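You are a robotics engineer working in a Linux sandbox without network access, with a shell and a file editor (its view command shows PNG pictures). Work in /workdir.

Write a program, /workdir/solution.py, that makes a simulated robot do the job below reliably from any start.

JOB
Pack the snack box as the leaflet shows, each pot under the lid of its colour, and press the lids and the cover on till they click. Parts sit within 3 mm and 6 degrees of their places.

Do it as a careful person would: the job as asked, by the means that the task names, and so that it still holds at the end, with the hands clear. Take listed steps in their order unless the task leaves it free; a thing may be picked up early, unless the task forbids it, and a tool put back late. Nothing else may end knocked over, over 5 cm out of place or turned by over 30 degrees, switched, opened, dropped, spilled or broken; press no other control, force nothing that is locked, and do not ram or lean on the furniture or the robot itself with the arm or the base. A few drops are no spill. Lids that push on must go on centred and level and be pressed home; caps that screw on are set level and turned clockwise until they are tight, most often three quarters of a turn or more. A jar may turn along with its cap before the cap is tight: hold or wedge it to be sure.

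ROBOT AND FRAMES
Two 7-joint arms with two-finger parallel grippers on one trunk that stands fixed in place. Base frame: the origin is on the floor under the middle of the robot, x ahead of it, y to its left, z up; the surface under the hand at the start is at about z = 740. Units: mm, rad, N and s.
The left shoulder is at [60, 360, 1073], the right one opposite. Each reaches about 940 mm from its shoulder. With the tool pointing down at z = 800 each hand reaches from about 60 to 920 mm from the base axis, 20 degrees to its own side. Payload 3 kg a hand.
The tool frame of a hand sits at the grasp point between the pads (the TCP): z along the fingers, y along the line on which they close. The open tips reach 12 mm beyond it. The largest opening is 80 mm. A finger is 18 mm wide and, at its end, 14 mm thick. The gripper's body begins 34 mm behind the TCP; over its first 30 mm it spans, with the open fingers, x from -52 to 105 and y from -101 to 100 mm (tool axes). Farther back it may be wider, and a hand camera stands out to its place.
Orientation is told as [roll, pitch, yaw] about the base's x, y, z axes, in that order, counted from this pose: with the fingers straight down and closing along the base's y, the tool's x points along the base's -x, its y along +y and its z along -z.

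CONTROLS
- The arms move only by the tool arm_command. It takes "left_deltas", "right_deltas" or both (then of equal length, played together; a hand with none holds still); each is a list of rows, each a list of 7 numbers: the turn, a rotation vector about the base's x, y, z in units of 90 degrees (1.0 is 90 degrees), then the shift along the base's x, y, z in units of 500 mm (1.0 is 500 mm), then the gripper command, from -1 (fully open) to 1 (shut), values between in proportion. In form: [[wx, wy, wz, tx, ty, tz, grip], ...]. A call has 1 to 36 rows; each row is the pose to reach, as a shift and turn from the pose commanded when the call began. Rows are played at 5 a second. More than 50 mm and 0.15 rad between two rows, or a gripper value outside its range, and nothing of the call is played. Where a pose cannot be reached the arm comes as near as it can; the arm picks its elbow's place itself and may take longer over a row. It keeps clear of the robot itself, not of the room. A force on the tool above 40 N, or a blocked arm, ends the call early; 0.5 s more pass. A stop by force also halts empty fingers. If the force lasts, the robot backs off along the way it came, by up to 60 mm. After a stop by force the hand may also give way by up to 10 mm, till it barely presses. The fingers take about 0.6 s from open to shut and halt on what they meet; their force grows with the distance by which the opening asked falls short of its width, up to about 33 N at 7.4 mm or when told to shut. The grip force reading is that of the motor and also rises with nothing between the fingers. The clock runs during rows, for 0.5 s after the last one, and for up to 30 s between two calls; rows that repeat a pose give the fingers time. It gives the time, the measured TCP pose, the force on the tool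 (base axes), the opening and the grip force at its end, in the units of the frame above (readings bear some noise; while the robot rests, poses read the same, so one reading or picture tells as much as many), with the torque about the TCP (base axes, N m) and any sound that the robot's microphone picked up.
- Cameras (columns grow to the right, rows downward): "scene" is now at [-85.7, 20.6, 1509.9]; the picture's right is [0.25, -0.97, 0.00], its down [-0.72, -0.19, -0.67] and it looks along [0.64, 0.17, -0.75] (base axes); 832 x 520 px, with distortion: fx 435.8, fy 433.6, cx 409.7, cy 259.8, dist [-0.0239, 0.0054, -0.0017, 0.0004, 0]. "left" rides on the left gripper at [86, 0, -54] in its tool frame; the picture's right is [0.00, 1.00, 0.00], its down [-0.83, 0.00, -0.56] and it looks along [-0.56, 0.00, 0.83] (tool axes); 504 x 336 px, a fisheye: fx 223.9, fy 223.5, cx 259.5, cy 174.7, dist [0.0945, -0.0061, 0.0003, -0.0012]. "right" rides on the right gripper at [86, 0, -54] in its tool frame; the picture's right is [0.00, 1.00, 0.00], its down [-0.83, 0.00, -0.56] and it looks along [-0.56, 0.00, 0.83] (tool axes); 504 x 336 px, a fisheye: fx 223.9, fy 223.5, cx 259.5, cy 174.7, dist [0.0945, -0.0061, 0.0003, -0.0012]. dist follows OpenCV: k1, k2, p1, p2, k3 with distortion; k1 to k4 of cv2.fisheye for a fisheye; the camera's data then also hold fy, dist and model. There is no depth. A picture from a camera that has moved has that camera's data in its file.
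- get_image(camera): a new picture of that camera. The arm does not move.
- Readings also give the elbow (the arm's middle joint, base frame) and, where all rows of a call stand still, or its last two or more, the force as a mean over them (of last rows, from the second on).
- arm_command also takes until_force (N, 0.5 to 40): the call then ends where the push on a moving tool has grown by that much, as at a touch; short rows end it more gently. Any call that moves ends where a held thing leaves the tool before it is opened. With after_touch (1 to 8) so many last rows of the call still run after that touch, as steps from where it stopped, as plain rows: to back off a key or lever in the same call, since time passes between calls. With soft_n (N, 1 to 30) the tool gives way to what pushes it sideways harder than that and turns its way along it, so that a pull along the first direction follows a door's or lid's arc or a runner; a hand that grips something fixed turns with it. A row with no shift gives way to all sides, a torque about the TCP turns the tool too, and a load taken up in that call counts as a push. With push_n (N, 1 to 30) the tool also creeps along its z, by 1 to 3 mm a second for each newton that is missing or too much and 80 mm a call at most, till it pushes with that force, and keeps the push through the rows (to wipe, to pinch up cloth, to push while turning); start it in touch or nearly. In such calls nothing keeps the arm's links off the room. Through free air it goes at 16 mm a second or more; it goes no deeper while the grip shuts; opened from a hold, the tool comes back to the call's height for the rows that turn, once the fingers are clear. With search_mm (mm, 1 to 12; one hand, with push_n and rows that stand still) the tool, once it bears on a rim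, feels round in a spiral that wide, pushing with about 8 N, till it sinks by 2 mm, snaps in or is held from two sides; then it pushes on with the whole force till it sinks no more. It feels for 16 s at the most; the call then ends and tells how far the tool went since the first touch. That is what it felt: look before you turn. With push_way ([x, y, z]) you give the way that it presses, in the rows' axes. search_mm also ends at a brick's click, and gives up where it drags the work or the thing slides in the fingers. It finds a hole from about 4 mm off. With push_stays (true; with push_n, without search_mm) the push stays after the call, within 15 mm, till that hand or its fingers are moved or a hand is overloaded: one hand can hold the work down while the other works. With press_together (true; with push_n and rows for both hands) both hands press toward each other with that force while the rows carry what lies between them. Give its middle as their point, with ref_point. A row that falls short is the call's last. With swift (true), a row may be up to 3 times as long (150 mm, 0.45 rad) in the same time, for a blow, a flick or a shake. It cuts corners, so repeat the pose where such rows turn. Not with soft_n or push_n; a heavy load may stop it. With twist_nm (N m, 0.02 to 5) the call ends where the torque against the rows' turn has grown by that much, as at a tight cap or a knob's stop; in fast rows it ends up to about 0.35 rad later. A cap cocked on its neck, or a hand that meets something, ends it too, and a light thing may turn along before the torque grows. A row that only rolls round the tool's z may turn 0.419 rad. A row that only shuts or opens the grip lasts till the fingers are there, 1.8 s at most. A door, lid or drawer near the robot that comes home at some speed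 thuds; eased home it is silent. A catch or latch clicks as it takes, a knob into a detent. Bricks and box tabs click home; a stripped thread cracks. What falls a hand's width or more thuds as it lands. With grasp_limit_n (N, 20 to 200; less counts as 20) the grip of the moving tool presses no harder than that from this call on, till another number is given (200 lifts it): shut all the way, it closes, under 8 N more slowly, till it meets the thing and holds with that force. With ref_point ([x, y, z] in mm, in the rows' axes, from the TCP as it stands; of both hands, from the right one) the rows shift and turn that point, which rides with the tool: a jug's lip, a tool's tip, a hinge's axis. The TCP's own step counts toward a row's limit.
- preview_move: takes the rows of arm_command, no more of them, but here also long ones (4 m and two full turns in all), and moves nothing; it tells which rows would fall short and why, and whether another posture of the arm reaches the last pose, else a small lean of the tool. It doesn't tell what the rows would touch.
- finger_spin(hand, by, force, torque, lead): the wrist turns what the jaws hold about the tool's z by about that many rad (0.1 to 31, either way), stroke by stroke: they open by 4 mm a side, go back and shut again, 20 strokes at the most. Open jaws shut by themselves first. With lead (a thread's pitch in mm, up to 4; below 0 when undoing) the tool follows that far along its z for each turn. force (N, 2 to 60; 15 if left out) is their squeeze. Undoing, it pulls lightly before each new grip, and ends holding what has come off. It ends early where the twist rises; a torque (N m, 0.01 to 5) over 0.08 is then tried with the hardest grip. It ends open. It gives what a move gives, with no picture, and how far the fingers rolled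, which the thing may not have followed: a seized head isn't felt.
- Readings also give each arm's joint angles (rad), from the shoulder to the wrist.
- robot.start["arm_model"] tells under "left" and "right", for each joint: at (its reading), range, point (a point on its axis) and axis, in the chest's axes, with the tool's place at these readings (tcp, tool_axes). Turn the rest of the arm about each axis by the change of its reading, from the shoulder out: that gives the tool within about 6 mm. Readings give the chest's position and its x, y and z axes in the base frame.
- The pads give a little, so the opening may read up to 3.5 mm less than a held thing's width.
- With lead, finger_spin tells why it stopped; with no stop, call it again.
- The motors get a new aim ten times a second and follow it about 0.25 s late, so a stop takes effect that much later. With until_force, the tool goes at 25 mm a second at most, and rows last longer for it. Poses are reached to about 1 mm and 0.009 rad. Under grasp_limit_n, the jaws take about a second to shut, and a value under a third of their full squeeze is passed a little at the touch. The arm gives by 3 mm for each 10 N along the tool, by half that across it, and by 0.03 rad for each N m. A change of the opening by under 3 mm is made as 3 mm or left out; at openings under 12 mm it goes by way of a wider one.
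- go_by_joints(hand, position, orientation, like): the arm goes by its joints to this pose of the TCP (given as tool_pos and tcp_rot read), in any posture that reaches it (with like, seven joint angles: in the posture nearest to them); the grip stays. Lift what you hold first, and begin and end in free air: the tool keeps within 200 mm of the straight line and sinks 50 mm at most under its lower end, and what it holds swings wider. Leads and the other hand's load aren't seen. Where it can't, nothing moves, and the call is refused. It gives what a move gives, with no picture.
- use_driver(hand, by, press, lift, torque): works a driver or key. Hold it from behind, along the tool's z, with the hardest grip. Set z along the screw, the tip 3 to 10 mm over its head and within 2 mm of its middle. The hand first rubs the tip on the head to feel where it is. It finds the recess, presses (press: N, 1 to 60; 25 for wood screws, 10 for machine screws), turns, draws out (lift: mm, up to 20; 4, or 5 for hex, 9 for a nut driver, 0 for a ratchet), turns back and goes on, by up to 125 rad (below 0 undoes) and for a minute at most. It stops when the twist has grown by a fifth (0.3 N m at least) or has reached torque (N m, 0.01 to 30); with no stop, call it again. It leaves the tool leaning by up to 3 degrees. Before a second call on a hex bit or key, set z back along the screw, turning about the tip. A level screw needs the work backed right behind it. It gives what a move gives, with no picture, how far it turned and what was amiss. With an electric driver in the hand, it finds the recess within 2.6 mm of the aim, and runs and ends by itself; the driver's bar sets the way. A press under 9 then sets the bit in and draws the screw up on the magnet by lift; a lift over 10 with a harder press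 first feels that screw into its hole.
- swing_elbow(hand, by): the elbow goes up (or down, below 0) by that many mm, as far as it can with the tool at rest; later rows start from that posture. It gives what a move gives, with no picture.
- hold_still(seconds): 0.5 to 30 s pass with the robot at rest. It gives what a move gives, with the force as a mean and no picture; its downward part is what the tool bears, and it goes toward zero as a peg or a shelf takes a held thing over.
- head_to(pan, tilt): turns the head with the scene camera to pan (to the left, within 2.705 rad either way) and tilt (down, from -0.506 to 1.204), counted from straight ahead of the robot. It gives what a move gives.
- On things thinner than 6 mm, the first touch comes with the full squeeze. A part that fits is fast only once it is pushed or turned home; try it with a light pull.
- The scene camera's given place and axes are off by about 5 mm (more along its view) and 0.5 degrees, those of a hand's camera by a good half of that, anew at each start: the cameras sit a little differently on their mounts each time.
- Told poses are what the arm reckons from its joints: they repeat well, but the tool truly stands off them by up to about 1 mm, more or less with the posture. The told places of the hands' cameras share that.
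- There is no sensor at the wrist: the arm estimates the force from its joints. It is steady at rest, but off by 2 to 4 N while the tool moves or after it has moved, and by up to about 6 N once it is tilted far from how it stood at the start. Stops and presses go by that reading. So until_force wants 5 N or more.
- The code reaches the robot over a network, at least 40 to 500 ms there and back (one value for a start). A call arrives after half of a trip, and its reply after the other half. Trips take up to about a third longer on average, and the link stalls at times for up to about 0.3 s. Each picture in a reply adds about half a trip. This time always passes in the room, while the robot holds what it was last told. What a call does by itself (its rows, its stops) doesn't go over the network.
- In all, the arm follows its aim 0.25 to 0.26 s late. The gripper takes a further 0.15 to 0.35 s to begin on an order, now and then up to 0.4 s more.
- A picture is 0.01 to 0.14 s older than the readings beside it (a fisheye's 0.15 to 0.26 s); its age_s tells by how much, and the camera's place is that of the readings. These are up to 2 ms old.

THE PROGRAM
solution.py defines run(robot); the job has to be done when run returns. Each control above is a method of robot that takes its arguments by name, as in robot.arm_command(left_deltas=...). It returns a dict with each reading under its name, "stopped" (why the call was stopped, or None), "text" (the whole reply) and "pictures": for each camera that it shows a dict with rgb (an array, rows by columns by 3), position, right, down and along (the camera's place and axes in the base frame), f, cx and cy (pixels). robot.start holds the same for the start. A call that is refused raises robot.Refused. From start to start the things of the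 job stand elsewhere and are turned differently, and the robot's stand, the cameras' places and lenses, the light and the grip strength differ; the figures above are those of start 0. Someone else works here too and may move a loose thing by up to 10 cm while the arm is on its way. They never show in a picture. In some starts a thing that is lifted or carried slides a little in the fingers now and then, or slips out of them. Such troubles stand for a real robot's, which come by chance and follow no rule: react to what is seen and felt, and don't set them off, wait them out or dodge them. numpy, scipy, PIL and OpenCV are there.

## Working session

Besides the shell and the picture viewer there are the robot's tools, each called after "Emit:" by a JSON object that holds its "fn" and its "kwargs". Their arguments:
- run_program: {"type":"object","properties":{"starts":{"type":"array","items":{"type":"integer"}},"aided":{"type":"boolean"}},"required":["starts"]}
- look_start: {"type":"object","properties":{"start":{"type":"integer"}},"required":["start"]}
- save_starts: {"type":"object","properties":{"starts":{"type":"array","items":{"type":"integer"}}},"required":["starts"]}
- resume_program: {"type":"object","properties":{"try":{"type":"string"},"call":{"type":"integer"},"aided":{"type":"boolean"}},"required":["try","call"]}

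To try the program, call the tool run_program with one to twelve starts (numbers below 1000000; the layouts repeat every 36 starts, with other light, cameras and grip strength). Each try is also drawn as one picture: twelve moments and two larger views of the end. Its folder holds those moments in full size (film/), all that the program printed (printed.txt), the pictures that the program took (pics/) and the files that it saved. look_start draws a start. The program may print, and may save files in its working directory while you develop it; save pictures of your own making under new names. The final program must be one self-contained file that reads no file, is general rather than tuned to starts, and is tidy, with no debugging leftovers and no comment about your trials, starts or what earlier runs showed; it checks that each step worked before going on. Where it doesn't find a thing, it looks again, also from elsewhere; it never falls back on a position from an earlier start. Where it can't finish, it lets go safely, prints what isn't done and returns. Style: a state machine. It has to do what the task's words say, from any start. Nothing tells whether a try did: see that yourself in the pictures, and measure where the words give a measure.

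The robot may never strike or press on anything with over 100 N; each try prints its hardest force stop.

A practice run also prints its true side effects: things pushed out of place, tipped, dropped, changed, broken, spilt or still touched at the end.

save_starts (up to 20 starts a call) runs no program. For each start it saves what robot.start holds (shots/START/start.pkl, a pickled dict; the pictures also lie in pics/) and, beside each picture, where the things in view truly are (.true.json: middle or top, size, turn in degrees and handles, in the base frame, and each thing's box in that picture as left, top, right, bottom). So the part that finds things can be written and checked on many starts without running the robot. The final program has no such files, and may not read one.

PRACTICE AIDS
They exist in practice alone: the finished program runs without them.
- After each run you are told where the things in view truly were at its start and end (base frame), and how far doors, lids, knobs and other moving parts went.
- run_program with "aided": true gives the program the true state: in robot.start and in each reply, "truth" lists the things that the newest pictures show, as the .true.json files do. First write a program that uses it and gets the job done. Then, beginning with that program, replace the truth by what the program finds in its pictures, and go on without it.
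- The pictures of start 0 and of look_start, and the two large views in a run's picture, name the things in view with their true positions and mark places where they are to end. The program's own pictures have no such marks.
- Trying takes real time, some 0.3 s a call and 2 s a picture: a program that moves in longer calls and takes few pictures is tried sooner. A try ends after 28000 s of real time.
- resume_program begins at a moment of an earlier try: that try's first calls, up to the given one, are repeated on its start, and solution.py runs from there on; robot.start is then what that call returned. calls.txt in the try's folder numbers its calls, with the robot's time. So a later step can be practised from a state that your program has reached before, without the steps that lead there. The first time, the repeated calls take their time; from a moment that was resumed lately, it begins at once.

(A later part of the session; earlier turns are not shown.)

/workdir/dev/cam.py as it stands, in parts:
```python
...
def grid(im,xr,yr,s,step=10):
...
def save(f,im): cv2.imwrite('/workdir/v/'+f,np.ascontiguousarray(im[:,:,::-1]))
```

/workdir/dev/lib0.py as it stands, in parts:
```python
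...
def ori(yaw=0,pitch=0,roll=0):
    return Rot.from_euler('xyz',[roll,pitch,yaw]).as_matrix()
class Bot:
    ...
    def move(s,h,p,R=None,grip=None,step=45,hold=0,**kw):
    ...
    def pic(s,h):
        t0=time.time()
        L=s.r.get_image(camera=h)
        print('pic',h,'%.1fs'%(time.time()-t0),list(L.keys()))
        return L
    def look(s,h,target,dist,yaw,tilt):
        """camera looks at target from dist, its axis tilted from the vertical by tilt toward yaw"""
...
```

View /workdir/v/a.png

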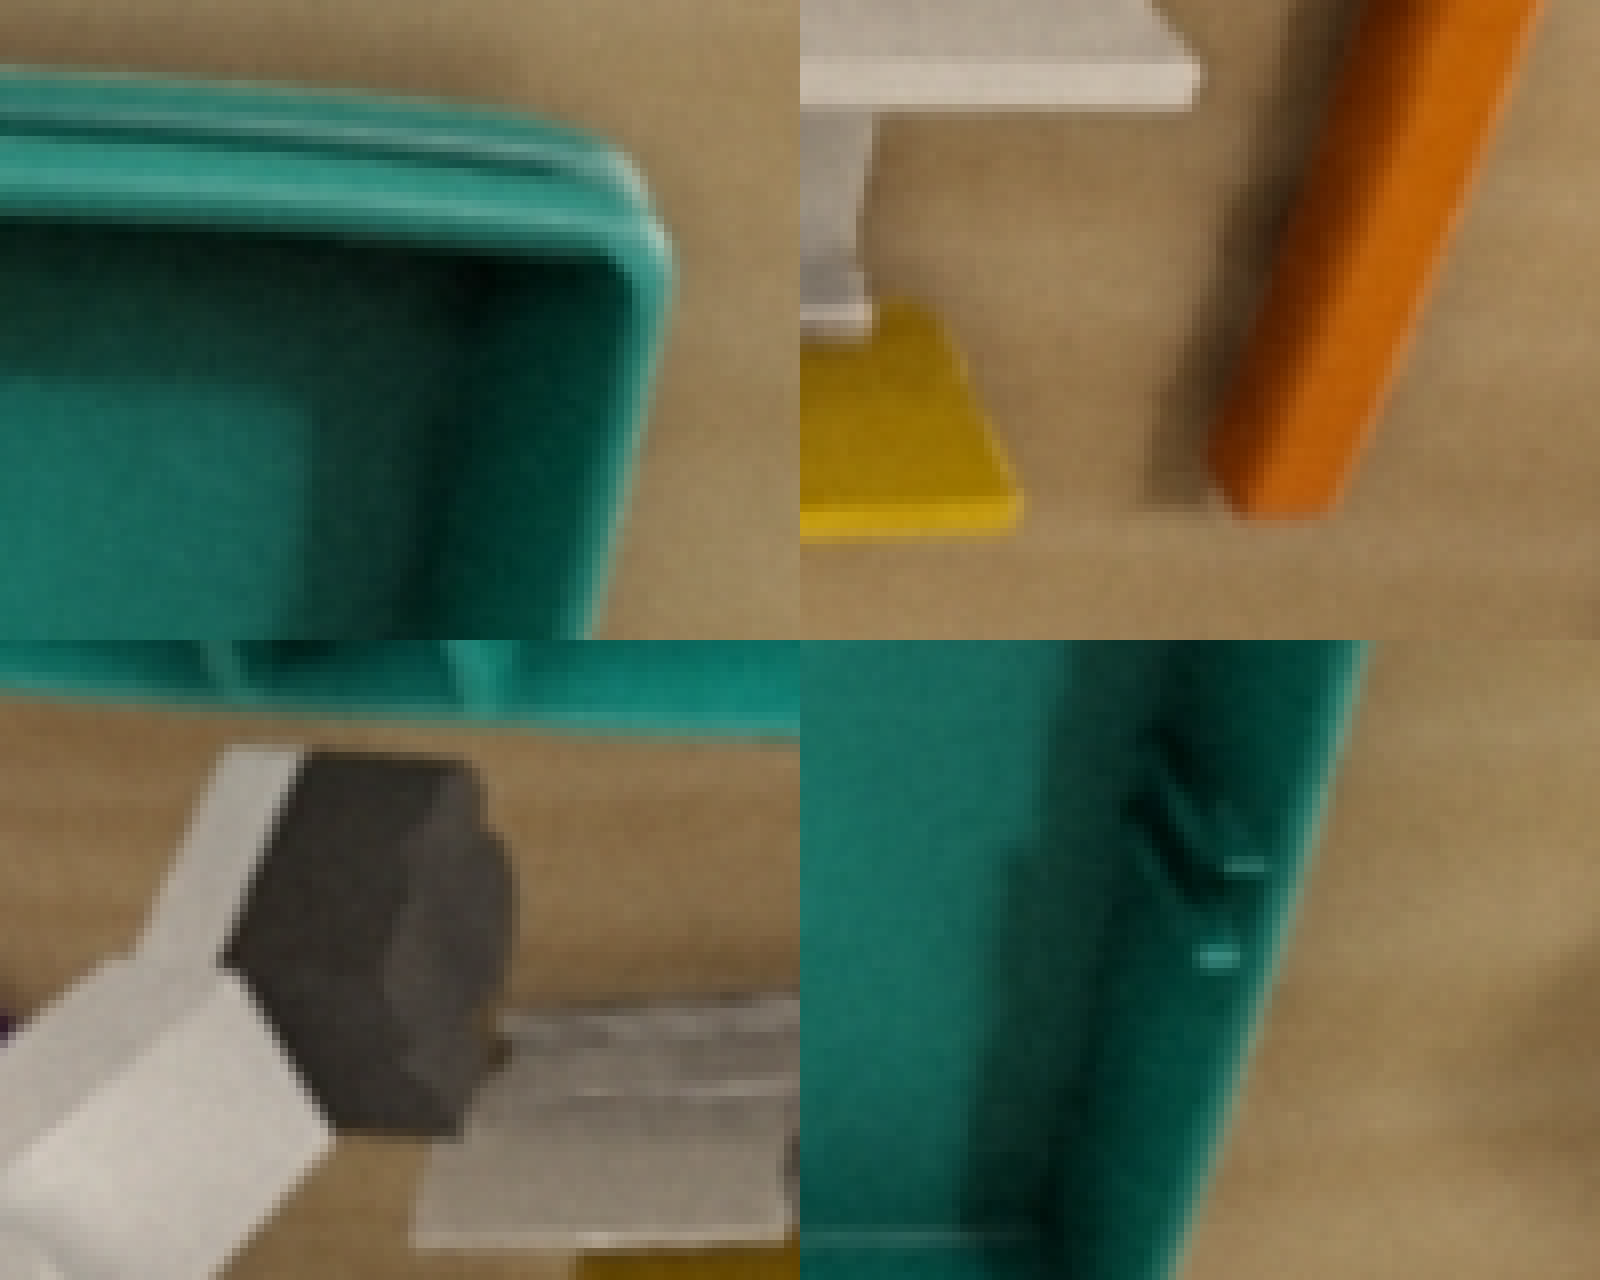

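```bash
cd /workdir && cat > dev/core0.py <<'E'
import numpy as np, cv2, json
from scipy.spatial import ConvexHull
from scipy.spatial.transform import Rotation
def rot(v): return cv2.Rodrigues(np.asarray(v,float).reshape(3,1))[0]
def pose(p=(0,0,0),v=(0,0,0)):
    T=np.eye(4);T[:3,:3]=rot(v);T[:3,3]=p;return T
def inv(T):
    I=np.eye(4);I[:3,:3]=T[:3,:3].T;I[:3,3]=-T[:3,:3].T@T[:3,3];return I
def apply(T,P): return np.asarray(P,float)@T[:3,:3].T+T[:3,3]
def unit(v): return v/np.maximum(np.linalg.norm(v,axis=-1,keepdims=True),1e-12)
class View:
    def __init__(s,pic):
        s.rgb=pic['rgb'].astype(np.float32)
        M=np.array([pic['right'],pic['down'],pic['along']],float).T
        u,_,vt=np.linalg.svd(M)
        s.told=np.eye(4);s.told[:3,:3]=u@vt;s.told[:3,3]=pic['position']
        s.T=s.told.copy()
        s.f=np.array([pic['f'],pic['fy']]);s.c=np.array([pic['cx'],pic['cy']]);s.k=np.array(pic['dist']);s.fish=pic['model']=='fisheye'
    def pix(s,Q):
        x,y,z=Q[...,0],Q[...,1],Q[...,2];k=s.k
        if s.fish:
            r=np.hypot(x,y)+1e-12;th=np.minimum(np.arctan2(r,z),1.5);t2=th*th
            g=th*(1+t2*(k[0]+t2*(k[1]+t2*(k[2]+t2*k[3]))))/r;u,v=g*x,g*y
        else:
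            a=x/z;b=y/z;r2=a*a+b*b;g=1+r2*(k[0]+r2*(k[1]+r2*k[4]))
            u=a*g+2*k[2]*a*b+k[3]*(r2+2*a*a); v=b*g+k[2]*(r2+2*b*b)+2*k[3]*a*b
        return np.stack([u,v],-1)*s.f+s.c
    def project(s,P): return s.pix(apply(inv(s.T),P))
    def rays(s,uv):
        ab=(np.asarray(uv,float)-s.c)/s.f;a,b=ab[...,0],ab[...,1];k=s.k
        if s.fish:
            td=np.hypot(a,b)+1e-12; th=td.copy()
            for _ in range(12):
                t2=th*th; th=td/(1+t2*(k[0]+t2*(k[1]+t2*(k[2]+t2*k[3]))))
            g=np.sin(th)/td; D=np.stack([a*g,b*g,np.cos(th)],-1)
        else:
            x,y=a.copy(),b.copy()
            for _ in range(8):
                r2=x*x+y*y; g=1+r2*(k[0]+r2*(k[1]+r2*k[4]))
                x,y=(a-2*k[2]*x*y-k[3]*(r2+2*x*x))/g,(b-k[2]*(r2+2*y*y)-2*k[3]*x*y)/g
            D=unit(np.stack([x,y,np.ones_like(x)],-1))
        return D@s.T[:3,:3].T
def load(base):
    d=json.load(open(base+'.json')); d['rgb']=cv2.imread(base+'.png')[:,:,::-1].copy(); return View(d)
def sample(img,uv):
    uv=uv.astype(np.float32);sh=uv.shape[:-1];uv=uv.reshape(sh[0],-1,2)
    o=cv2.remap(img,uv[...,0],uv[...,1],cv2.INTER_LINEAR,borderMode=cv2.BORDER_REPLICATE)
    return o.reshape(sh+img.shape[2:])
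def ortho(v,T,xr,yr,s):
    xs=np.arange(xr[0],xr[1],1/s); ys=np.arange(yr[1],yr[0],-1/s)
    P=np.zeros((len(ys),len(xs),3));P[...,0]=xs[None];P[...,1]=ys[:,None]
    uv=v.project(apply(T,P)).astype(np.float32)
    return cv2.remap(v.rgb,uv[...,0],uv[...,1],cv2.INTER_CUBIC)
E
cat > dev/t.py <<'E'
import sys,glob,pickle; sys.path.insert(0,'dev')
from core0 import *
from cam import save,grid
from scipy.optimize import least_squares
ids='026 028 030 033 036 039 041 043 047 049 052 054 061 063 065 068'.split()
V=[load(f'runs/005_start6/pics/{i}_left') for i in ids]
x=np.zeros(6+3+2+1+2+6*len(V)); x[2]=0; x[6:9]=[488,22,np.radians(-98)]; x[9:11]=[117,62.5]
def geom(x):
    B=pose([x[6],x[7],740],[0,0,x[8]]); return B
def pts(x,S):
    # S rows: axis, sign, t
    P=np.zeros((len(S),3)); P[:,2]=34.3
    ax=S[:,0]==0
    P[:,0]=np.where(ax,S[:,1]*x[9],S[:,2]); P[:,1]=np.where(ax,S[:,2],S[:,1]*x[10]); return P
def proj(x,k,P):
    v=V[k]; T=v.told@pose(x[:3],x[3:6])@pose(x[14+6*k:17+6*k],x[17+6*k:20+6*k])
    uv=v.pix(apply(inv(T)@geom(x),P)); return (uv-v.c)*(1+x[11])+v.c+x[12:14]
S0=np.array([(0,s,t) for s in(-1,1) for t in np.arange(-52,53,3)]+[(1,s,t) for s in(-1,1) for t in np.arange(-106,107,3)],float)
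for R,free in [(18,0),(10,0),(4,0),(3,0),(3,1),(3,1)]:
    M=[]
    for k,v in enumerate(V):
        e=apply(inv(geom(x)),v.T[:3,3])
        S=S0[np.where(S0[:,0]==0,S0[:,1]*e[0]<85,S0[:,1]*e[1]<30)]
        P=pts(x,S); p=proj(x,k,P); S2=S.copy();S2[:,2]+=0.1; t=unit(proj(x,k,pts(x,S2))-p)
        n=np.stack([t[:,1],-t[:,0]],-1); o=proj(x,k,P*[1.01,1.01,1])-p; n*=np.sign((n*o).sum(1))[:,None]
        ss=np.arange(-R-4,R+4.01,0.25)
        pr=np.mean([sample(v.rgb,p[:,None]+n[:,None]*ss[None,:,None]+t[:,None]*d) for d in(-1,0,1)],0)
        g=pr[...,0]-0.5*(pr[...,1]+pr[...,2]); ch=g/(pr.mean(-1)+10)
        d=(g[:,8:]-g[:,:-8]); 
        ok=(ch[:,:-24]<-0.35)&(ch[:,24:]>0.3)
        dd=d[:,8:-8]*ok; j=dd.argmax(1); good=dd.max(1)>25
        jj=j[:,None]+8+np.arange(-6,7); w=np.take_along_axis(d,jj,1); w=np.maximum(w-0.5*w.max(1,keepdims=True),0)
        s=(w*ss[4:-4][jj]).sum(1)/(w.sum(1)+1e-9)
        q=p+n*s[:,None]; good&=(q[:,0]>8)&(q[:,0]<495)&(q[:,1]>6)&(q[:,1]<300)
        M.append((S[good],n[good],q[good]))
    sig=np.r_[[5]*3,[0.01]*3,5,5,0.05,10,10,1e-6 if not free else 0.02,[1e-4 if not free else 3]*2,np.tile([0.3]*3+[0.001]*3,len(V))]
    x00=np.zeros_like(x);x00[6:11]=[488,22,np.radians(-98),117,62.5]
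    def res(x): return np.concatenate([((proj(x,k,pts(x,S))-q)*n).sum(1) for k,(S,n,q) in enumerate(M)])
    r=least_squares(lambda x:np.r_[res(x)/0.5,(x-x00)/sig],x,loss='soft_l1',x_scale=sig,max_nfev=12); x=r.x
    print(R,len(res(x)),'rms',res(x).std().round(3),'mount',x[:3].round(2),np.degrees(x[3:6]).round(2),'box',x[6:8].round(2),np.degrees(x[8]).round(2),x[9:14].round(3))
    if R==3 and not free: np.save('dev/cal6.npy',x)
print(np.c_[x[14:].reshape(-1,6)[:,:3],x[14:].reshape(-1,6)[:,3:]*1000].round(2))
E
time python3 dev/t.py
```

```text
18 1786 rms 0.958 mount [-1.79 -1.02 -8.49] [-0.34  0.22 -0.27] box [488.02  21.37] -98.1 [117.397  63.895  -0.     -0.     -0.   ]
10 1813 rms 0.152 mount [-2.29  0.16 -7.31] [-0.1   0.35 -0.18] box [487.88  21.27] -98.12 [116.905  63.849   0.      0.      0.   ]
4 1811 rms 0.153 mount [-2.28  0.13 -7.4 ] [-0.11  0.35 -0.17] box [487.88  21.27] -98.12 [116.942  63.881   0.      0.      0.   ]
3 1811 rms 0.153 mount [-2.28  0.14 -7.4 ] [-0.1   0.35 -0.17] box [487.88  21.27] -98.12 [116.945  63.881   0.      0.      0.   ]
3 1810 rms 0.151 mount [-2.3  -0.02 -8.13] [-0.15  0.37 -0.17] box [487.89  21.28] -98.12 [1.16963e+02 6.39490e+01 3.00000e-03 2.50000e-02 2.10000e-02]
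3 1810 rms 0.152 mount [-2.3 -0.  -8.1] [-0.15  0.37 -0.17] box [487.89  21.29] -98.13 [1.16961e+02 6.39440e+01 3.00000e-03 3.40000e-02 4.20000e-02]
[[-0.76  1.05  0.38 -0.37 -0.69 -0.61]
 [-0.03 -0.83 -0.46  1.36 -1.81  0.79]
 [ 0.72  1.65  0.93 -1.91 -0.2  -0.01]
 [ 0.19 -1.26 -0.05  0.59 -0.19  1.03]
 [ 0.02  0.62 -0.16 -1.87  0.27 -0.22]
 [-0.08 -1.08 -0.49  0.45 -0.04 -0.49]
 [-0.02  1.89  0.37 -0.62  0.07  0.04]
 [-0.07 -1.55  0.2   0.29  0.09 -0.47]
 [ 0.04  0.72  1.14 -5.27 -0.43  0.04]
 [-0.14 -1.06  0.01  1.44  0.06  1.74]
 [ 0.03  1.92 -0.09 -1.17  0.21 -0.55]
 [ 0.16 -0.31 -0.    0.33  1.51  2.37]
 [ 0.08  1.39 -0.05 -0.33  0.51 -0.59]
 [ 0.08 -2.   -0.73  0.95  0.11  1.3 ]
 [-1.24 -0.08  0.12  0.75  0.04 -2.53]
 [ 0.07  0.02 -0.36  0.25  0.19 -0.58]]
real	0m8.097s
user	0m11.191s
sys	0m0.262s
```

```bash
cd /workdir && cat dev/lib0.py > solution.py; cat >> solution.py <<'E'
def run(robot):
    b=Bot(robot)
    T={t['name']:t for t in robot.start['truth']}
    C=lambda n:np.array(T[n]['centre'])
    import builtins; pr=builtins.print
    log=[]
    def shot(h,tag):
        L=robot.hold_still(seconds=1.0); b.last=L
        P=robot.get_image(camera=h); log.append((tag,h,{k:v for k,v in L.items() if k!='truth'},P['pictures'][h]))
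    b.move('right',[450,-450,1050])
    b.move('left',[600,100,1000],ori())
    yaw=np.radians(T['teal snack box']['yaw'])
    ex=np.array([np.cos(yaw),np.sin(yaw),0]); ey=np.array([-np.sin(yaw),np.cos(yaw),0])
    c=C('teal snack box'); c[2]=775
    for dy in [np.pi/2,0,-np.pi/2,np.pi]:
        b.move('left',[c[0],c[1],950],ori(yaw+dy)) if dy!=np.pi else (b.move('left',[c[0],c[1],950],ori(yaw)),b.move('left',[c[0],c[1],950],ori(yaw+np.pi/2)),b.move('left',[c[0],c[1],950],ori(yaw+dy)))
        for x in [-50,75]:
            b.look('left',c+x*ex,125,yaw+dy,0.6); shot('left','box')
            b.look('left',c+x*ex,135,yaw+dy,0.1); shot('left','box')
    b.move('left',[c[0],c[1],950],ori(0))
    # low side views of the box
    b.move('left',[400,0,900],ori(-0.14)); b.move('left',[370,20,790],ori(-0.14)); shot('left','side')
    b.move('left',[400,20,800],ori(-0.14)); shot('left','side')
    b.move('left',[400,0,900],ori(0))
    b.move('left',[600,100,950],ori())
    c=C('small drainer')+[0,0,12]
    b.look('left',c,130,0.08,0.6); shot('left','div')
    b.look('left',c,140,0.08,0.0); shot('left','div')
    b.move('left',[600,100,950],ori(-1.5))
    b.look('left',c,130,-1.5,0.7); shot('left','div')
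    b.move('left',[600,0,950],ori(-2.4))
    b.look('left',c,140,-2.6,0.7); shot('left','div')
    b.move('left',[600,100,950],ori(-1.5))
    b.move('left',[600,100,950],ori())
    for n,ys in [('orange toddler fork',[0.09,-1.48]),('green toddler spoon',[-0.4,-1.97]),('ice pack',[0.17,-1.4]),('snack box cover',[-0.75,0.82])]:
        c=C(n)
        for y in ys:
            d=190 if 'cover' in n else 150
            b.move('left',[c[0],c[1],930],ori(y))
            b.look('left',c,d,y,0.15); shot('left',n)
            b.look('left',c,d,y,0.8); shot('left',n)
            b.move('left',[c[0],c[1],930],ori(y))
    b.move('left',[500,150,900],ori())
    for n in ['red snack pot','purple pot lid']:
        c=C(n)
        b.move('right',[c[0],c[1],930],ori())
        b.look('right',c,140,0,0.1); shot('right',n)
        b.look('right',c,140,0,0.7); shot('right',n)
        b.move('right',[c[0],c[1],930],ori())
    b.move('left',[500,150,900],ori())
    for g in [-1,-0.5,0,0.5,1]:
        b.move('left',[490,20,880],ori(),grip=g,hold=4); shot('left','grip')
    b.move('left',[500,150,900],ori(),grip=-1)
    # the right camera looks at the left hand from the side
    b.move('right',[500,-150,950],ori(np.pi/2))
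    b.look('right',[500,150,930],330,np.pi/2,1.4); shot('right','hand')
    b.move('left',[500,150,900],ori(np.pi/2)); shot('right','hand')
    b.move('left',[500,150,900],ori(np.pi/2),grip=1,hold=4); shot('right','hand')
    b.move('left',[500,150,900],ori(0))
    b.move('left',[500,150,900],ori(-np.pi/2)); shot('right','hand')
    b.move('left',[500,150,900],ori(0),grip=-1)
    pickle.dump(log,open('log.pkl','wb'))
    p0,_=b.pose('left')
    for tilt in [0,0.3,0.6,0.75]:
        w=[0,-tilt/(np.pi/2),0]
        rows=[w+list((np.array([x,360,750])-p0)/500)+[-1] for x in range(820,960,10)]
        r=robot.preview_move(left_deltas=[[float(v) for v in r] for r in rows]); print(tilt,r['text'],[k for k in r])
E

```

```text
(no output)
```

Emit:
{"fn": "run_program", "kwargs": {"starts": [6], "aided": true}}

```text
start 6: the program ran to its end; ended at 284 s after 199 calls; force stops 0; side effects: none; picture: runs/006_start6/film.png
truly, at the start (base frame, mm): teal snack box middle [488.0, 22.0, 757.0], turned -98.0 degrees; white divider middle [654.0, 3.0, 759.0], turned -85.0 degrees; yellow divider middle [697.0, 7.0, 759.0], turned -85.0 degrees; ice pack middle [727.0, 232.0, 763.0], turned 100.0 degrees; green toddler spoon middle [667.0, 330.0, 746.0], turned -23.0 degrees; orange toddler fork middle [657.0, 109.0, 746.0], turned 95.0 degrees; red snack pot middle [535.0, -181.0, 762.0], turned -155.0 degrees; green snack pot middle [356.0, -253.0, 762.0], turned 1.0 degrees; yellow snack pot middle [571.0, -322.0, 762.0], turned -166.0 degrees; purple snack pot middle [661.0, -168.0, 762.0], turned -31.0 degrees; red pot lid middle [680.0, -355.0, 745.0], turned 103.0 degrees; green pot lid middle [789.0, -100.0, 745.0], turned 147.0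 degrees; yellow pot lid middle [824.0, -298.0, 745.0], turned -40.0 degrees; purple pot lid middle [437.0, -273.0, 745.0], turned -94.0 degrees; snack box cover middle [480.0, 326.0, 776.0], turned -43.0 degrees; small drainer middle [676.0, 5.0, 746.0], turned -85.0 degrees
truly, at the end (base frame, mm): teal snack box middle [488.0, 22.0, 757.0], turned -98.0 degrees; white divider middle [654.0, 3.0, 759.0], turned -85.0 degrees; yellow divider middle [697.0, 7.0, 759.0], turned -85.0 degrees; ice pack middle [727.0, 232.0, 763.0], turned 100.0 degrees; green toddler spoon middle [667.0, 330.0, 746.0], turned -23.0 degrees; orange toddler fork middle [657.0, 109.0, 746.0], turned 95.0 degrees; red snack pot middle [535.0, -181.0, 762.0], turned -155.0 degrees; green snack pot middle [356.0, -253.0, 762.0], turned 1.0 degrees; yellow snack pot middle [571.0, -322.0, 762.0], turned -166.0 degrees; purple snack pot middle [661.0, -168.0, 762.0], turned -31.0 degrees; red pot lid middle [680.0, -355.0, 745.0], turned 103.0 degrees; green pot lid middle [789.0, -100.0, 745.0], turned 147.0 degrees; yellow pot lid middle [824.0, -298.0, 745.0], turned -40.0 degrees; purple pot lid middle [437.0, -273.0, 745.0], turned -94.0 degrees; snack box cover middle [480.0, 326.0, 776.0], turned -43.0 degrees; small drainer middle [676.0, 5.0, 746.0], turned -85.0 degrees
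 w 80.0 0.0 t 236.9 stop None [] 1.4s
left to [490  20 880] -> [490.1, 19.8, 880.0] [0.005, 0.003, -0.002] F [-1.1, -1.5, -1.0] w 60.0 0.0 t 240.6 stop None [] 1.0s
left to [490  20 880] -> [490.1, 19.9, 880.0] [-0.004, 0.004, -0.002] F [-1.4, -1.1, -0.8] w 40.0 0.0 t 244.2 stop None [] 0.9s
left to [490  20 880] -> [489.7, 20.9, 880.2] [-0.002, -0.005, -0.001] F [-2.2, -2.3, -1.0] w 20.0 0.0 t 247.9 stop None [] 0.9s
left to [490  20 880] -> [490.1, 19.3, 880.5] [0.005, 0.003, -0.002] F [-1.8, -2.6, 0.0] w 0.0 25.2 t 251.5 stop None [] 0.9s
left to [500 150 900] -> [499.5, 150.3, 899.4] [-0.005, -0.007, 0.003] F [-0.1, -2.8, -0.6] w 79.8 0.1 t 254.8 stop None [] 0.9s
right to [ 500 -150  950] -> [499.8, -150.1, 950.2] [0.002, 0.005, 1.576] F [-0.1, 0.4, -1.2] w 80.0 0.0 t 257.9 stop None [] 1.6s
right to [ 500.   -76.6 1010.2] -> [500.6, -76.3, 1010.2] [0.002, -0.81, 1.569] F [-1.0, -1.0, -1.0] w 80.0 0.0 t 259.9 stop None [] 1.1s
left to [500 150 900] -> [499.9, 149.9, 899.7] [0.002, 0.0, 1.569] F [1.1, -1.6, -1.5] w 79.8 0.2 t 265.7 stop None [] 2.1s
left to [500 150 900] -> [499.9, 149.9, 899.3] [0.002, 0.002, 1.569] F [0.7, -2.2, -1.6] w 0.0 25.9 t 269.9 stop None [] 1.4s
left to [500 150 900] -> [500.8, 150.6, 900.0] [-0.005, 0.004, 0.0] F [0.0, -2.3, -2.6] w 0.0 25.2 t 274.9 stop None [] 1.8s
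left to [500 150 900] -> [499.9, 150.0, 900.0] [0.002, -0.005, -1.565] F [0.0, -1.0, -1.8] w 0.0 25.8 t 278.2 stop None [] 1.7s
left to [500 150 900] -> [499.9, 149.9, 900.2] [-0.003, -0.002, -0.002] F [-0.3, -3.9, -1.1] w 79.6 0.2 t 283.2 stop None [] 1.7s
0 left hand would fall short: row 6, 7, 8, 9, 10, 11, 12, 13, 14 (row 6: the arm is stretched; short by 12.0 mm and 0.0 rad; no clear posture reaches the last pose from here) ['stopped', 'text', 'left hand would fall short', 'truth', 'pictures']
0.3 left hand would fall short: row 11, 12, 13, 14 (row 11: the arm is stretched; short by 12.0 mm and 0.0 rad; no clear posture reaches the last pose from here) ['stopped', 'text', 'left hand would fall short', 'truth', 'pictures']
0.6 left hand would fall short: row 14 (row 14: the arm is stretched; short by 10.0 mm and 0.0 rad; no clear posture reaches the last pose from here) ['stopped', 'text', 'left hand would fall short', 'truth', 'pictures']
0.75 left hand would fall short: row 14 (row 14: the arm is stretched; short by 4.0 mm and 0.0 rad; no clear posture reaches the last pose from here) ['stopped', 'text', 'left hand would fall short', 'truth', 'pictures']
```

```bash
cd /workdir && ls runs/006_start6; head -30 runs/006_start6/printed.txt; cat > dev/t2.py <<'E'
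import sys,glob,pickle; sys.path.insert(0,'dev')
from core0 import *
log=pickle.load(open('runs/006_start6/log.pkl','rb'))
for i,(tag,h,L,P) in enumerate(log):
    v=View(P); T=np.eye(4); T[:3,:3]=Rotation.from_euler('xyz',L[h+'_tcp_rot']).as_matrix()@np.diag([-1,1,-1]); T[:3,3]=L[h+'_tool_pos']
    X=inv(T)@v.told
    if i<14 or h=='right': print(i,tag,h,L[h+'_tool_pos'],L[h+'_tcp_rot'],X[:3,3].round(2),X[:3,:3].T.round(4).tolist(),P['age_s'])
E
python3 dev/t2.py; sed -i "s#^V=\[load.*#V=[View(l[3]) for l in pickle.load(open('runs/006_start6/log.pkl','rb')) if l[0]=='box']#" dev/t.py; python3 dev/t.py
```

```text
calls.txt
film
film.png
log.pkl
pics
printed.txt
solution.py
right to [ 450 -450 1050] -> [451.6, -448.9, 1049.8] [0.0, 0.0, 0.0] F [-0.8, 0.0, -0.2] w 80.0 0.1 t 2.2 stop None [] 1.4s
left to [ 600  100 1000] -> [599.8, 100.9, 1000.4] [0.002, 0.002, 0.0] F [-1.7, -2.4, 0.3] w 80.0 0.0 t 3.5 stop None [] 0.8s
left to [488.  22. 950.] -> [488.0, 21.1, 949.6] [0.002, -0.006, -0.141] F [0.5, -1.4, 0.5] w 80.0 0.1 t 5.0 stop None [] 1.0s
left to [510.3  69.4 824.4] -> [510.3, 69.4, 824.1] [0.0, -0.002, -0.141] F [-0.6, -2.6, -1.6] w 80.0 0.1 t 6.4 stop None [] 0.9s
left to [530.9  66.5 820.8] -> [530.6, 66.3, 821.3] [-0.009, 0.503, -0.141] F [-0.3, -3.0, -1.3] w 80.0 0.0 t 9.9 stop None [] 0.9s
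left to [492.9 -54.4 824.4] -> [493.8, -52.8, 824.4] [0.002, -0.002, -0.138] F [0.0, -4.7, 1.2] w 80.0 0.1 t 14.1 stop None [] 1.4s
left to [513.5 -57.3 820.8] -> [512.8, -58.6, 821.3] [0.0, 0.493, -0.138] F [1.4, -3.6, -1.0] w 80.0 0.1 t 18.3 stop None [] 1.2s
left to [488.  22. 950.] -> [487.7, 22.0, 949.4] [0.005, 0.003, -1.715] F [0.6, -2.7, -0.7] w 80.0 0.2 t 23.4 stop None [] 1.8s
left to [492.8  56.1 824.4] -> [492.8, 55.8, 824.3] [-0.002, -0.003, -1.707] F [-0.7, -1.7, -0.6] w 80.0 0.0 t 24.7 stop None [] 1.0s
left to [489.9  35.6 820.8] -> [489.8, 36.3, 821.2] [-0.003, 0.501, -1.712] F [1.9, -2.2, -0.1] w 80.0 0.1 t 28.2 stop None [] 0.9s
left to [475.4 -67.6 824.4] -> [475.6, -68.0, 825.0] [0.002, 0.003, -1.714] F [-2.2, -1.1, -1.7] w 80.0 0.1 t 31.6 stop None [] 0.9s
left to [472.5 -88.2 820.8] -> [472.7, -88.0, 820.4] [0.0, 0.489, -1.703] F [1.2, -1.7, -1.0] w 80.0 0.0 t 35.1 stop None [] 0.9s
left to [488.  22. 950.] -> [488.1, 22.0, 950.2] [0.004, 0.004, 2.995] F [1.2, -2.2, -1.0] w 80.0 0.1 t 40.1 stop None [] 1.8s
left to [479.6  73.7 824.4] -> [479.6, 73.7, 823.7] [0.002, -0.004, 3.004] F [-0.4, -2.4, -2.2] w 80.0 0.1 t 41.6 stop None [] 1.0s
left to [459.   76.6 820.8] -> [459.1, 77.1, 821.0] [-0.002, 0.496, 3.002] F [-0.9, -1.8, -2.4] w 80.0 0.1 t 45.2 stop None [] 0.9s
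left to [462.2 -50.1 824.4] -> [460.8, -50.8, 824.8] [-0.005, -0.007, 3.0] F [-0.7, -1.5, -0.3] w 80.0 0.0 t 48.8 stop None [] 1.0s
left to [441.6 -47.2 820.8] -> [442.5, -47.6, 820.8] [0.003, 0.5, 3.006] F [0.1, -1.2, -1.6] w 80.0 0.0 t 52.2 stop None [] 0.9s
left to [488.  22. 950.] -> [487.9, 21.9, 950.1] [0.004, 0.0, -1.711] F [-1.5, -4.0, -0.6] w 80.0 0.0 t 57.3 stop None [] 1.7s
left to [488.  22. 950.] -> [487.6, 22.4, 949.9] [0.0, -0.002, -0.136] F [-1.7, -1.6, 0.0] w 80.0 0.1 t 60.5 stop None [] 1.9s
left to [488.  22. 950.] -> [488.9, 22.4, 949.8] [-0.002, 0.004, 1.438] F [-0.1, -2.7, 0.5] w 80.0 0.1 t 63.6 stop None [] 1.6s
left to [497.1  86.9 824.4] -> [496.6, 86.6, 824.5] [0.0, -0.005, 1.423] F [-1.0, -3.9, -1.7] w 80.0 0.0 t 65.0 stop None [] 1.1s
left to [500.  107.4 820.8] -> [500.0, 107.4, 821.1] [0.0, 0.499, 1.428] F [-0.6, -2.4, -1.4] w 80.0 0.0 t 68.6 stop None [] 1.0s
left to [479.7 -36.9 824.4] -> [480.1, -36.3, 824.7] [-0.002, -0.009, 1.44] F [-0.4, -2.2, -0.4] w 80.0 0.1 t 72.1 stop None [] 0.9s
left to [482.6 -16.3 820.8] -> [482.2, -16.8, 820.1] [-0.002, 0.499, 1.426] F [-0.5, -5.1, -1.3] w 80.0 0.1 t 75.5 stop None [] 1.0s
left to [488.  22. 950.] -> [487.7, 21.7, 950.5] [0.0, 0.0, -0.007] F [-1.9, -1.3, -1.5] w 80.0 0.1 t 80.4 stop None [] 1.5s
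left to [400   0 900] -> [400.3, 0.1, 899.1] [0.002, -0.002, -0.136] F [0.1, -4.3, 0.6] w 80.0 0.0 t 81.7 stop None [] 1.0s
left to [370  20 790] -> [369.3, 19.6, 790.9] [0.0, 0.0, -0.136] F [0.1, -2.3, -0.6] w 80.0 0.0 t 82.9 stop None [] 0.7s
left to [400  20 800] -> [400.2, 19.2, 799.9] [0.0, 0.002, -0.146] F [-1.0, -3.7, 0.5] w 80.0 0.0 t 85.8 stop None [] 0.5s
left to [400   0 900] -> [399.8, 0.4, 900.9] [-0.003, 0.0, -0.002] F [0.5, -3.6, -0.4] w 80.0 0.1 t 89.0 stop None [] 0.7s
left to [600 100 950] -> [600.5, 100.2, 949.7] [-0.003, 0.002, 0.002] F [-0.3, -2.7, 0.9] w 80.0 0.0 t 90.9 stop None [] 1.0s
0 box left [510.2, 69.3, 824.0] [0.0, -0.004, -0.14] [ 86.37  -0.39 -54.95] [[-0.0008, 1.0, -0.0005], [-0.8275, -0.0009, -0.5615], [-0.5615, -0.0, 0.8275]] 0.183
1 box left [530.9, 66.7, 820.9] [-0.007, 0.501, -0.14] [ 86.81  -0.25 -54.62] [[0.0004, 1.0, 0.0003], [-0.8265, 0.0005, -0.5629], [-0.5629, 0.0, 0.8265]] 0.193
2 box left [493.8, -53.0, 824.4] [0.002, -0.002, -0.138] [ 86.09  -0.76 -54.97] [[-0.0004, 1.0, 0.0004], [-0.8266, -0.0001, -0.5628], [-0.5628, -0.0005, 0.8266]] 0.184
3 box left [512.9, -58.5, 821.2] [0.0, 0.492, -0.136] [ 86.83  -0.47 -54.89] [[-0.0011, 1.0, -0.0002], [-0.8272, -0.001, -0.5618], [-0.5618, -0.0004, 0.8273]] 0.176
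4 box left [493.2, 55.9, 824.3] [-0.003, -0.003, -1.707] [ 85.64  -0.11 -54.86] [[0.0002, 1.0, -0.0008], [-0.8266, -0.0003, -0.5628], [-0.5628, 0.0008, 0.8266]] 0.17
5 box left [489.8, 35.9, 821.2] [-0.002, 0.499, -1.712] [ 8.609e+01 -2.000e-02 -5.535e+01] [[-0.0012, 1.0, -0.0004], [-0.8273, -0.0013, -0.5617], [-0.5617, -0.0003, 0.8274]] 0.19
6 box left [475.4, -67.9, 824.7] [0.002, 0.001, -1.714] [ 85.57  -0.3  -54.82] [[0.0001, 1.0, -0.0], [-0.8271, 0.0001, -0.562], [-0.562, 0.0001, 0.8271]] 0.166
7 box left [472.4, -88.4, 820.4] [0.0, 0.491, -1.705] [ 86.02  -0.29 -54.82] [[-0.0006, 1.0, 0.0002], [-0.8263, -0.0004, -0.5632], [-0.5632, -0.0005, 0.8263]] 0.176
8 box left [479.8, 73.9, 824.1] [0.002, -0.004, 3.005] [ 85.93   0.48 -54.74] [[0.0002, 1.0, 0.0008], [-0.827, 0.0007, -0.5621], [-0.5621, -0.0005, 0.827]] 0.17
9 box left [459.2, 76.9, 821.1] [-0.004, 0.494, 3.002] [ 86.45   0.93 -54.99] [[-0.0008, 1.0, -0.0011], [-0.8266, -0.0013, -0.5628], [-0.5628, 0.0005, 0.8266]] 0.176
10 box left [461.6, -50.4, 824.7] [-0.001, -0.002, 3.0] [ 86.04   0.59 -54.97] [[0.0008, 1.0, 0.001], [-0.8268, 0.0013, -0.5625], [-0.5625, -0.0004, 0.8268]] 0.182
11 box left [442.0, -47.8, 820.4] [0.0, 0.499, 3.004] [ 86.62   0.28 -55.06] [[-0.0002, 1.0, -0.0002], [-0.8269, -0.0003, -0.5623], [-0.5623, 0.0001, 0.8269]] 0.169
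12 box left [496.8, 86.9, 824.6] [0.0, -0.007, 1.424] [ 8.686e+01  4.000e-02 -5.491e+01] [[-0.0009, 1.0, -0.0003], [-0.8269, -0.0009, -0.5624], [-0.5624, -0.0003, 0.8269]] 0.177
13 box left [499.9, 107.2, 821.0] [0.0, 0.499, 1.428] [ 86.85   0.25 -54.37] [[-0.0014, 1.0, -0.0008], [-0.8264, -0.0016, -0.5631], [-0.5631, -0.0001, 0.8264]] 0.17
38 red snack pot right [570.3, -181.1, 813.1] [-0.005, 0.499, 0.0] [ 86.87   0.23 -54.7 ] [[0.0002, 1.0, -0.0004], [-0.8269, -0.0001, -0.5624], [-0.5624, 0.0005, 0.8269]] 0.219
39 red snack pot right [537.1, -179.7, 823.5] [0.005, -0.105, -0.001] [ 86.69   0.48 -55.19] [[-0.0013, 1.0, -0.0005], [-0.827, -0.0014, -0.5621], [-0.5621, -0.0003, 0.827]] 0.22
40 purple pot lid right [472.5, -273.1, 794.7] [-0.002, 0.499, 0.004] [ 87.05   0.29 -54.83] [[-0.0004, 1.0, -0.0012], [-0.8265, -0.001, -0.563], [-0.563, 0.0008, 0.8265]] 0.228
41 purple pot lid right [438.4, -273.0, 807.4] [0.0, -0.103, -0.003] [ 86.5    0.52 -55.09] [[-0.0014, 1.0, -0.0001], [-0.8265, -0.0012, -0.563], [-0.563, -0.0007, 0.8265]] 0.237
47 hand right [500.5, -76.4, 1010.2] [0.004, -0.81, 1.567] [ 85.44   0.75 -54.94] [[-0.0004, 1.0, 0.0013], [-0.8273, 0.0004, -0.5617], [-0.5617, -0.0013, 0.8273]] 0.229
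48 hand right [500.5, -76.4, 1010.2] [0.004, -0.81, 1.567] [ 85.44   0.75 -54.94] [[-0.0004, 1.0, 0.0013], [-0.8273, 0.0004, -0.5617], [-0.5617, -0.0013, 0.8273]] 0.244
49 hand right [500.5, -76.4, 1010.2] [0.004, -0.81, 1.567] [ 85.44   0.75 -54.94] [[-0.0004, 1.0, 0.0013], [-0.8273, 0.0004, -0.5617], [-0.5617, -0.0013, 0.8273]] 0.219
50 hand right [500.5, -76.4, 1010.2] [0.004, -0.81, 1.567] [ 85.44   0.75 -54.94] [[-0.0004, 1.0, 0.0013], [-0.8273, 0.0004, -0.5617], [-0.5617, -0.0013, 0.8273]] 0.236
18 1713 rms 1.013 mount [-1.69 -0.41 -7.18] [-0.05  0.15 -0.23] box [488.1   21.41] -98.12 [116.492  63.443  -0.     -0.     -0.   ]
10 1742 rms 0.166 mount [-2.38  0.14 -6.77] [-0.12  0.38 -0.18] box [488.08  21.29] -98.09 [116.67   63.586   0.      0.     -0.   ]
4 1739 rms 0.168 mount [-2.4   0.15 -6.79] [-0.11  0.38 -0.18] box [488.08  21.29] -98.08 [116.677  63.593   0.      0.     -0.   ]
3 1738 rms 0.165 mount [-2.39  0.15 -6.79] [-0.11  0.38 -0.19] box [488.08  21.29] -98.08 [116.676  63.593   0.      0.     -0.   ]
3 1738 rms 0.166 mount [-2.35 -0.01 -7.  ] [-0.08  0.42 -0.19] box [488.08  21.29] -98.08 [ 1.16685e+02  6.36180e+01  1.00000e-03  2.24000e-01 -3.28000e-01]
3 1738 rms 0.166 mount [-2.35 -0.02 -7.06] [-0.07  0.42 -0.19] box [488.08  21.29] -98.08 [ 1.16694e+02  6.36280e+01  1.00000e-03  2.32000e-01 -3.48000e-01]
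[[-0.25  1.35  0.57 -0.98  0.3   0.17]
 [-0.18 -0.87 -0.35  1.04 -1.97  0.13]
 [-0.08  1.01  0.27 -0.96 -0.93  0.06]
 [ 0.39 -1.1   0.03  0.59 -0.46  0.15]
 [-0.05  0.39 -0.17 -1.14  0.15 -0.43]
 [ 0.08 -1.   -0.13  0.61  0.27  0.06]
 [-0.09  1.7   0.6  -0.93  0.05  0.11]
 [ 0.08 -1.   -0.43  0.52  0.64  0.44]
 [ 0.13  1.21  0.41 -1.83 -0.36 -0.34]
 [-0.06 -1.21 -0.08  0.98  0.15  0.4 ]
 [-0.11  1.24 -0.06 -0.89 -0.08 -0.11]
 [ 0.03 -0.96 -0.    1.4   0.01  0.27]
 [ 0.05  1.24  0.44 -0.82  0.51 -0.99]
 [-0.06 -1.45 -0.36  1.31 -0.14  0.29]
 [ 0.07  0.02 -0.02  0.37  0.56 -0.57]
 [ 0.13  0.01 -0.15  0.1   0.23 -0.01]]
```

```bash
cd /workdir && python3 - <<'E'
s=open('dev/t.py').read()
s=s.replace("P[:,2]=34.3","P[:,2]=34.3+x[-1]").replace("x=np.zeros(6+3+2+1+2+6*len(V))","x=np.zeros(6+3+2+1+2+6*len(V)+1)").replace("len(V))]\n","len(V)),10]\n").replace("x[9:14].round(3))","x[9:14].round(3),34.3+x[-1])").replace("x[14:].reshape","x[14:-1].reshape")
open('dev/t.py','w').write(s)
E
python3 dev/t.py; cp dev/t.py dev/cal6.py
```

```text
18 1713 rms 0.287 mount [-2.2  -1.28 -1.07] [ 0.03  0.33 -0.26] box [488.08  21.33] -98.06 [116.744  63.729  -0.     -0.      0.   ] 28.094531197936693
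10 1743 rms 0.165 mount [-2.44 -1.55 -1.12] [-0.05  0.4  -0.2 ] box [488.13  21.39] -98.07 [116.816  63.695   0.      0.      0.   ] 28.15057076080279
4 1740 rms 0.163 mount [-2.44 -1.55 -1.12] [-0.05  0.4  -0.2 ] box [488.13  21.39] -98.07 [116.806  63.688   0.      0.      0.   ] 28.162469252378344
3 1741 rms 0.164 mount [-2.44 -1.55 -1.11] [-0.05  0.4  -0.2 ] box [488.13  21.39] -98.07 [116.813  63.693   0.      0.      0.   ] 28.14303110203143
3 1741 rms 0.164 mount [-2.41 -1.53 -1.3 ] [-0.08  0.42 -0.2 ] box [488.13  21.4 ] -98.07 [1.16833e+02 6.37210e+01 1.00000e-03 1.17000e-01 1.72000e-01] 28.12488666805719
3 1741 rms 0.165 mount [-2.42 -1.52 -1.26] [-0.08  0.41 -0.2 ] box [488.13  21.39] -98.07 [1.16822e+02 6.37110e+01 1.00000e-03 7.30000e-02 1.80000e-01] 28.138916435797345
[[-0.06  0.01 -0.03 -0.29  0.16  0.07]
 [-0.1   0.21 -0.16 -0.15 -1.52 -0.19]
 [-0.18 -0.18 -0.12  0.13 -0.28  0.29]
 [ 0.49  0.04  0.24 -0.13 -0.96  0.55]
 [-0.02 -0.06 -0.2   0.27  0.55 -1.2 ]
 [ 0.1  -0.01  0.07 -0.01  0.28  0.07]
 [-0.05  0.21 -0.02 -0.47  0.23  0.02]
 [ 0.1   0.02 -0.22 -0.21  0.71  0.35]
 [ 0.01  0.07  0.07 -0.19 -0.21 -0.31]
 [-0.13 -0.13  0.13  0.3  -0.4   0.49]
 [ 0.01  0.03 -0.01 -0.2   0.22 -0.22]
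 [-0.03  0.04  0.2   0.21  0.14 -0.01]
 [ 0.02  0.07  0.06 -0.11  0.21 -0.33]
 [-0.09 -0.2  -0.12  0.46 -0.21  0.26]
 [ 0.07 -0.12  0.19  0.26  0.25 -0.18]
 [ 0.07  0.01 -0.07  0.11  0.13 -0.01]]
```

```bash
cd /workdir && cat > dev/m6.py <<'E'
import sys,glob,pickle; sys.path.insert(0,'/workdir/dev')
from core0 import *
from cam import save,grid
log=pickle.load(open('/workdir/runs/006_start6/log.pkl','rb'))
x=np.load('/workdir/dev/cal6.npy')
V=[View(l[3]) for l in log]
for k,v in enumerate(V):
    if log[k][1]=='left': v.T=v.told@pose(x[:3],x[3:6])
    if k<16: v.T=v.T@pose(x[14+6*k:17+6*k],x[17+6*k:20+6*k])
B=pose([x[6],x[7],740],[0,0,x[8]])
def show(im,g=1.4): return np.clip(im*g,0,255).astype(np.uint8)
def frame(o,ex,ey):
    T=np.eye(4);T[:3,0]=ex;T[:3,1]=ey;T[:3,2]=np.cross(ex,ey);T[:3,3]=o;return T
def eye(k,T=None): return apply(inv(B if T is None else T),V[k].T[:3,3])
E
cat > dev/t.py <<'E'
import sys; sys.path.insert(0,'dev')
from m6 import *
for k in range(18): print(k,eye(k).round(0))
xr=(-125,125);yr=(-70,70)
a=np.median([ortho(V[k],B@pose([0,0,28.5]),xr,yr,7) for k in range(16)],0)
ims=[]
for k,y in [(2,6),(10,6),(10,-47)]:
    xr2=(45,128);yr2=(0,40)
    ims.append(grid(show(ortho(V[k],B@frame([0,y,0],[1,0,0],[0,0,1]),xr2,yr2,7),1.8),xr2,yr2,7,5))
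a=grid(show(a),xr,yr,7)
b=np.hstack(ims); b=cv2.copyMakeBorder(b,0,0,0,a.shape[1]-b.shape[1],0)
save('a.png',np.vstack([a,b]))
E
python3 dev/t.py
```

```text
0 [-48. -73. 139.]
1 [-48. -15. 172.]
2 [ 77. -72. 139.]
3 [ 78. -16. 171.]
4 [-123.   -3.  139.]
5 [-65.  -3. 172.]
6 [  3.  -3. 140.]
7 [ 59.  -3. 170.]
8 [-53.  72. 139.]
9 [-52.  15. 171.]
10 [ 73.  72. 140.]
11 [ 73.  15. 171.]
12 [ 23.   1. 139.]
13 [-34.   2. 171.]
14 [147.   2. 139.]
15 [ 90.   2. 170.]
16 [  22. -205.  106.]
17 [  16. -175.  115.]
```

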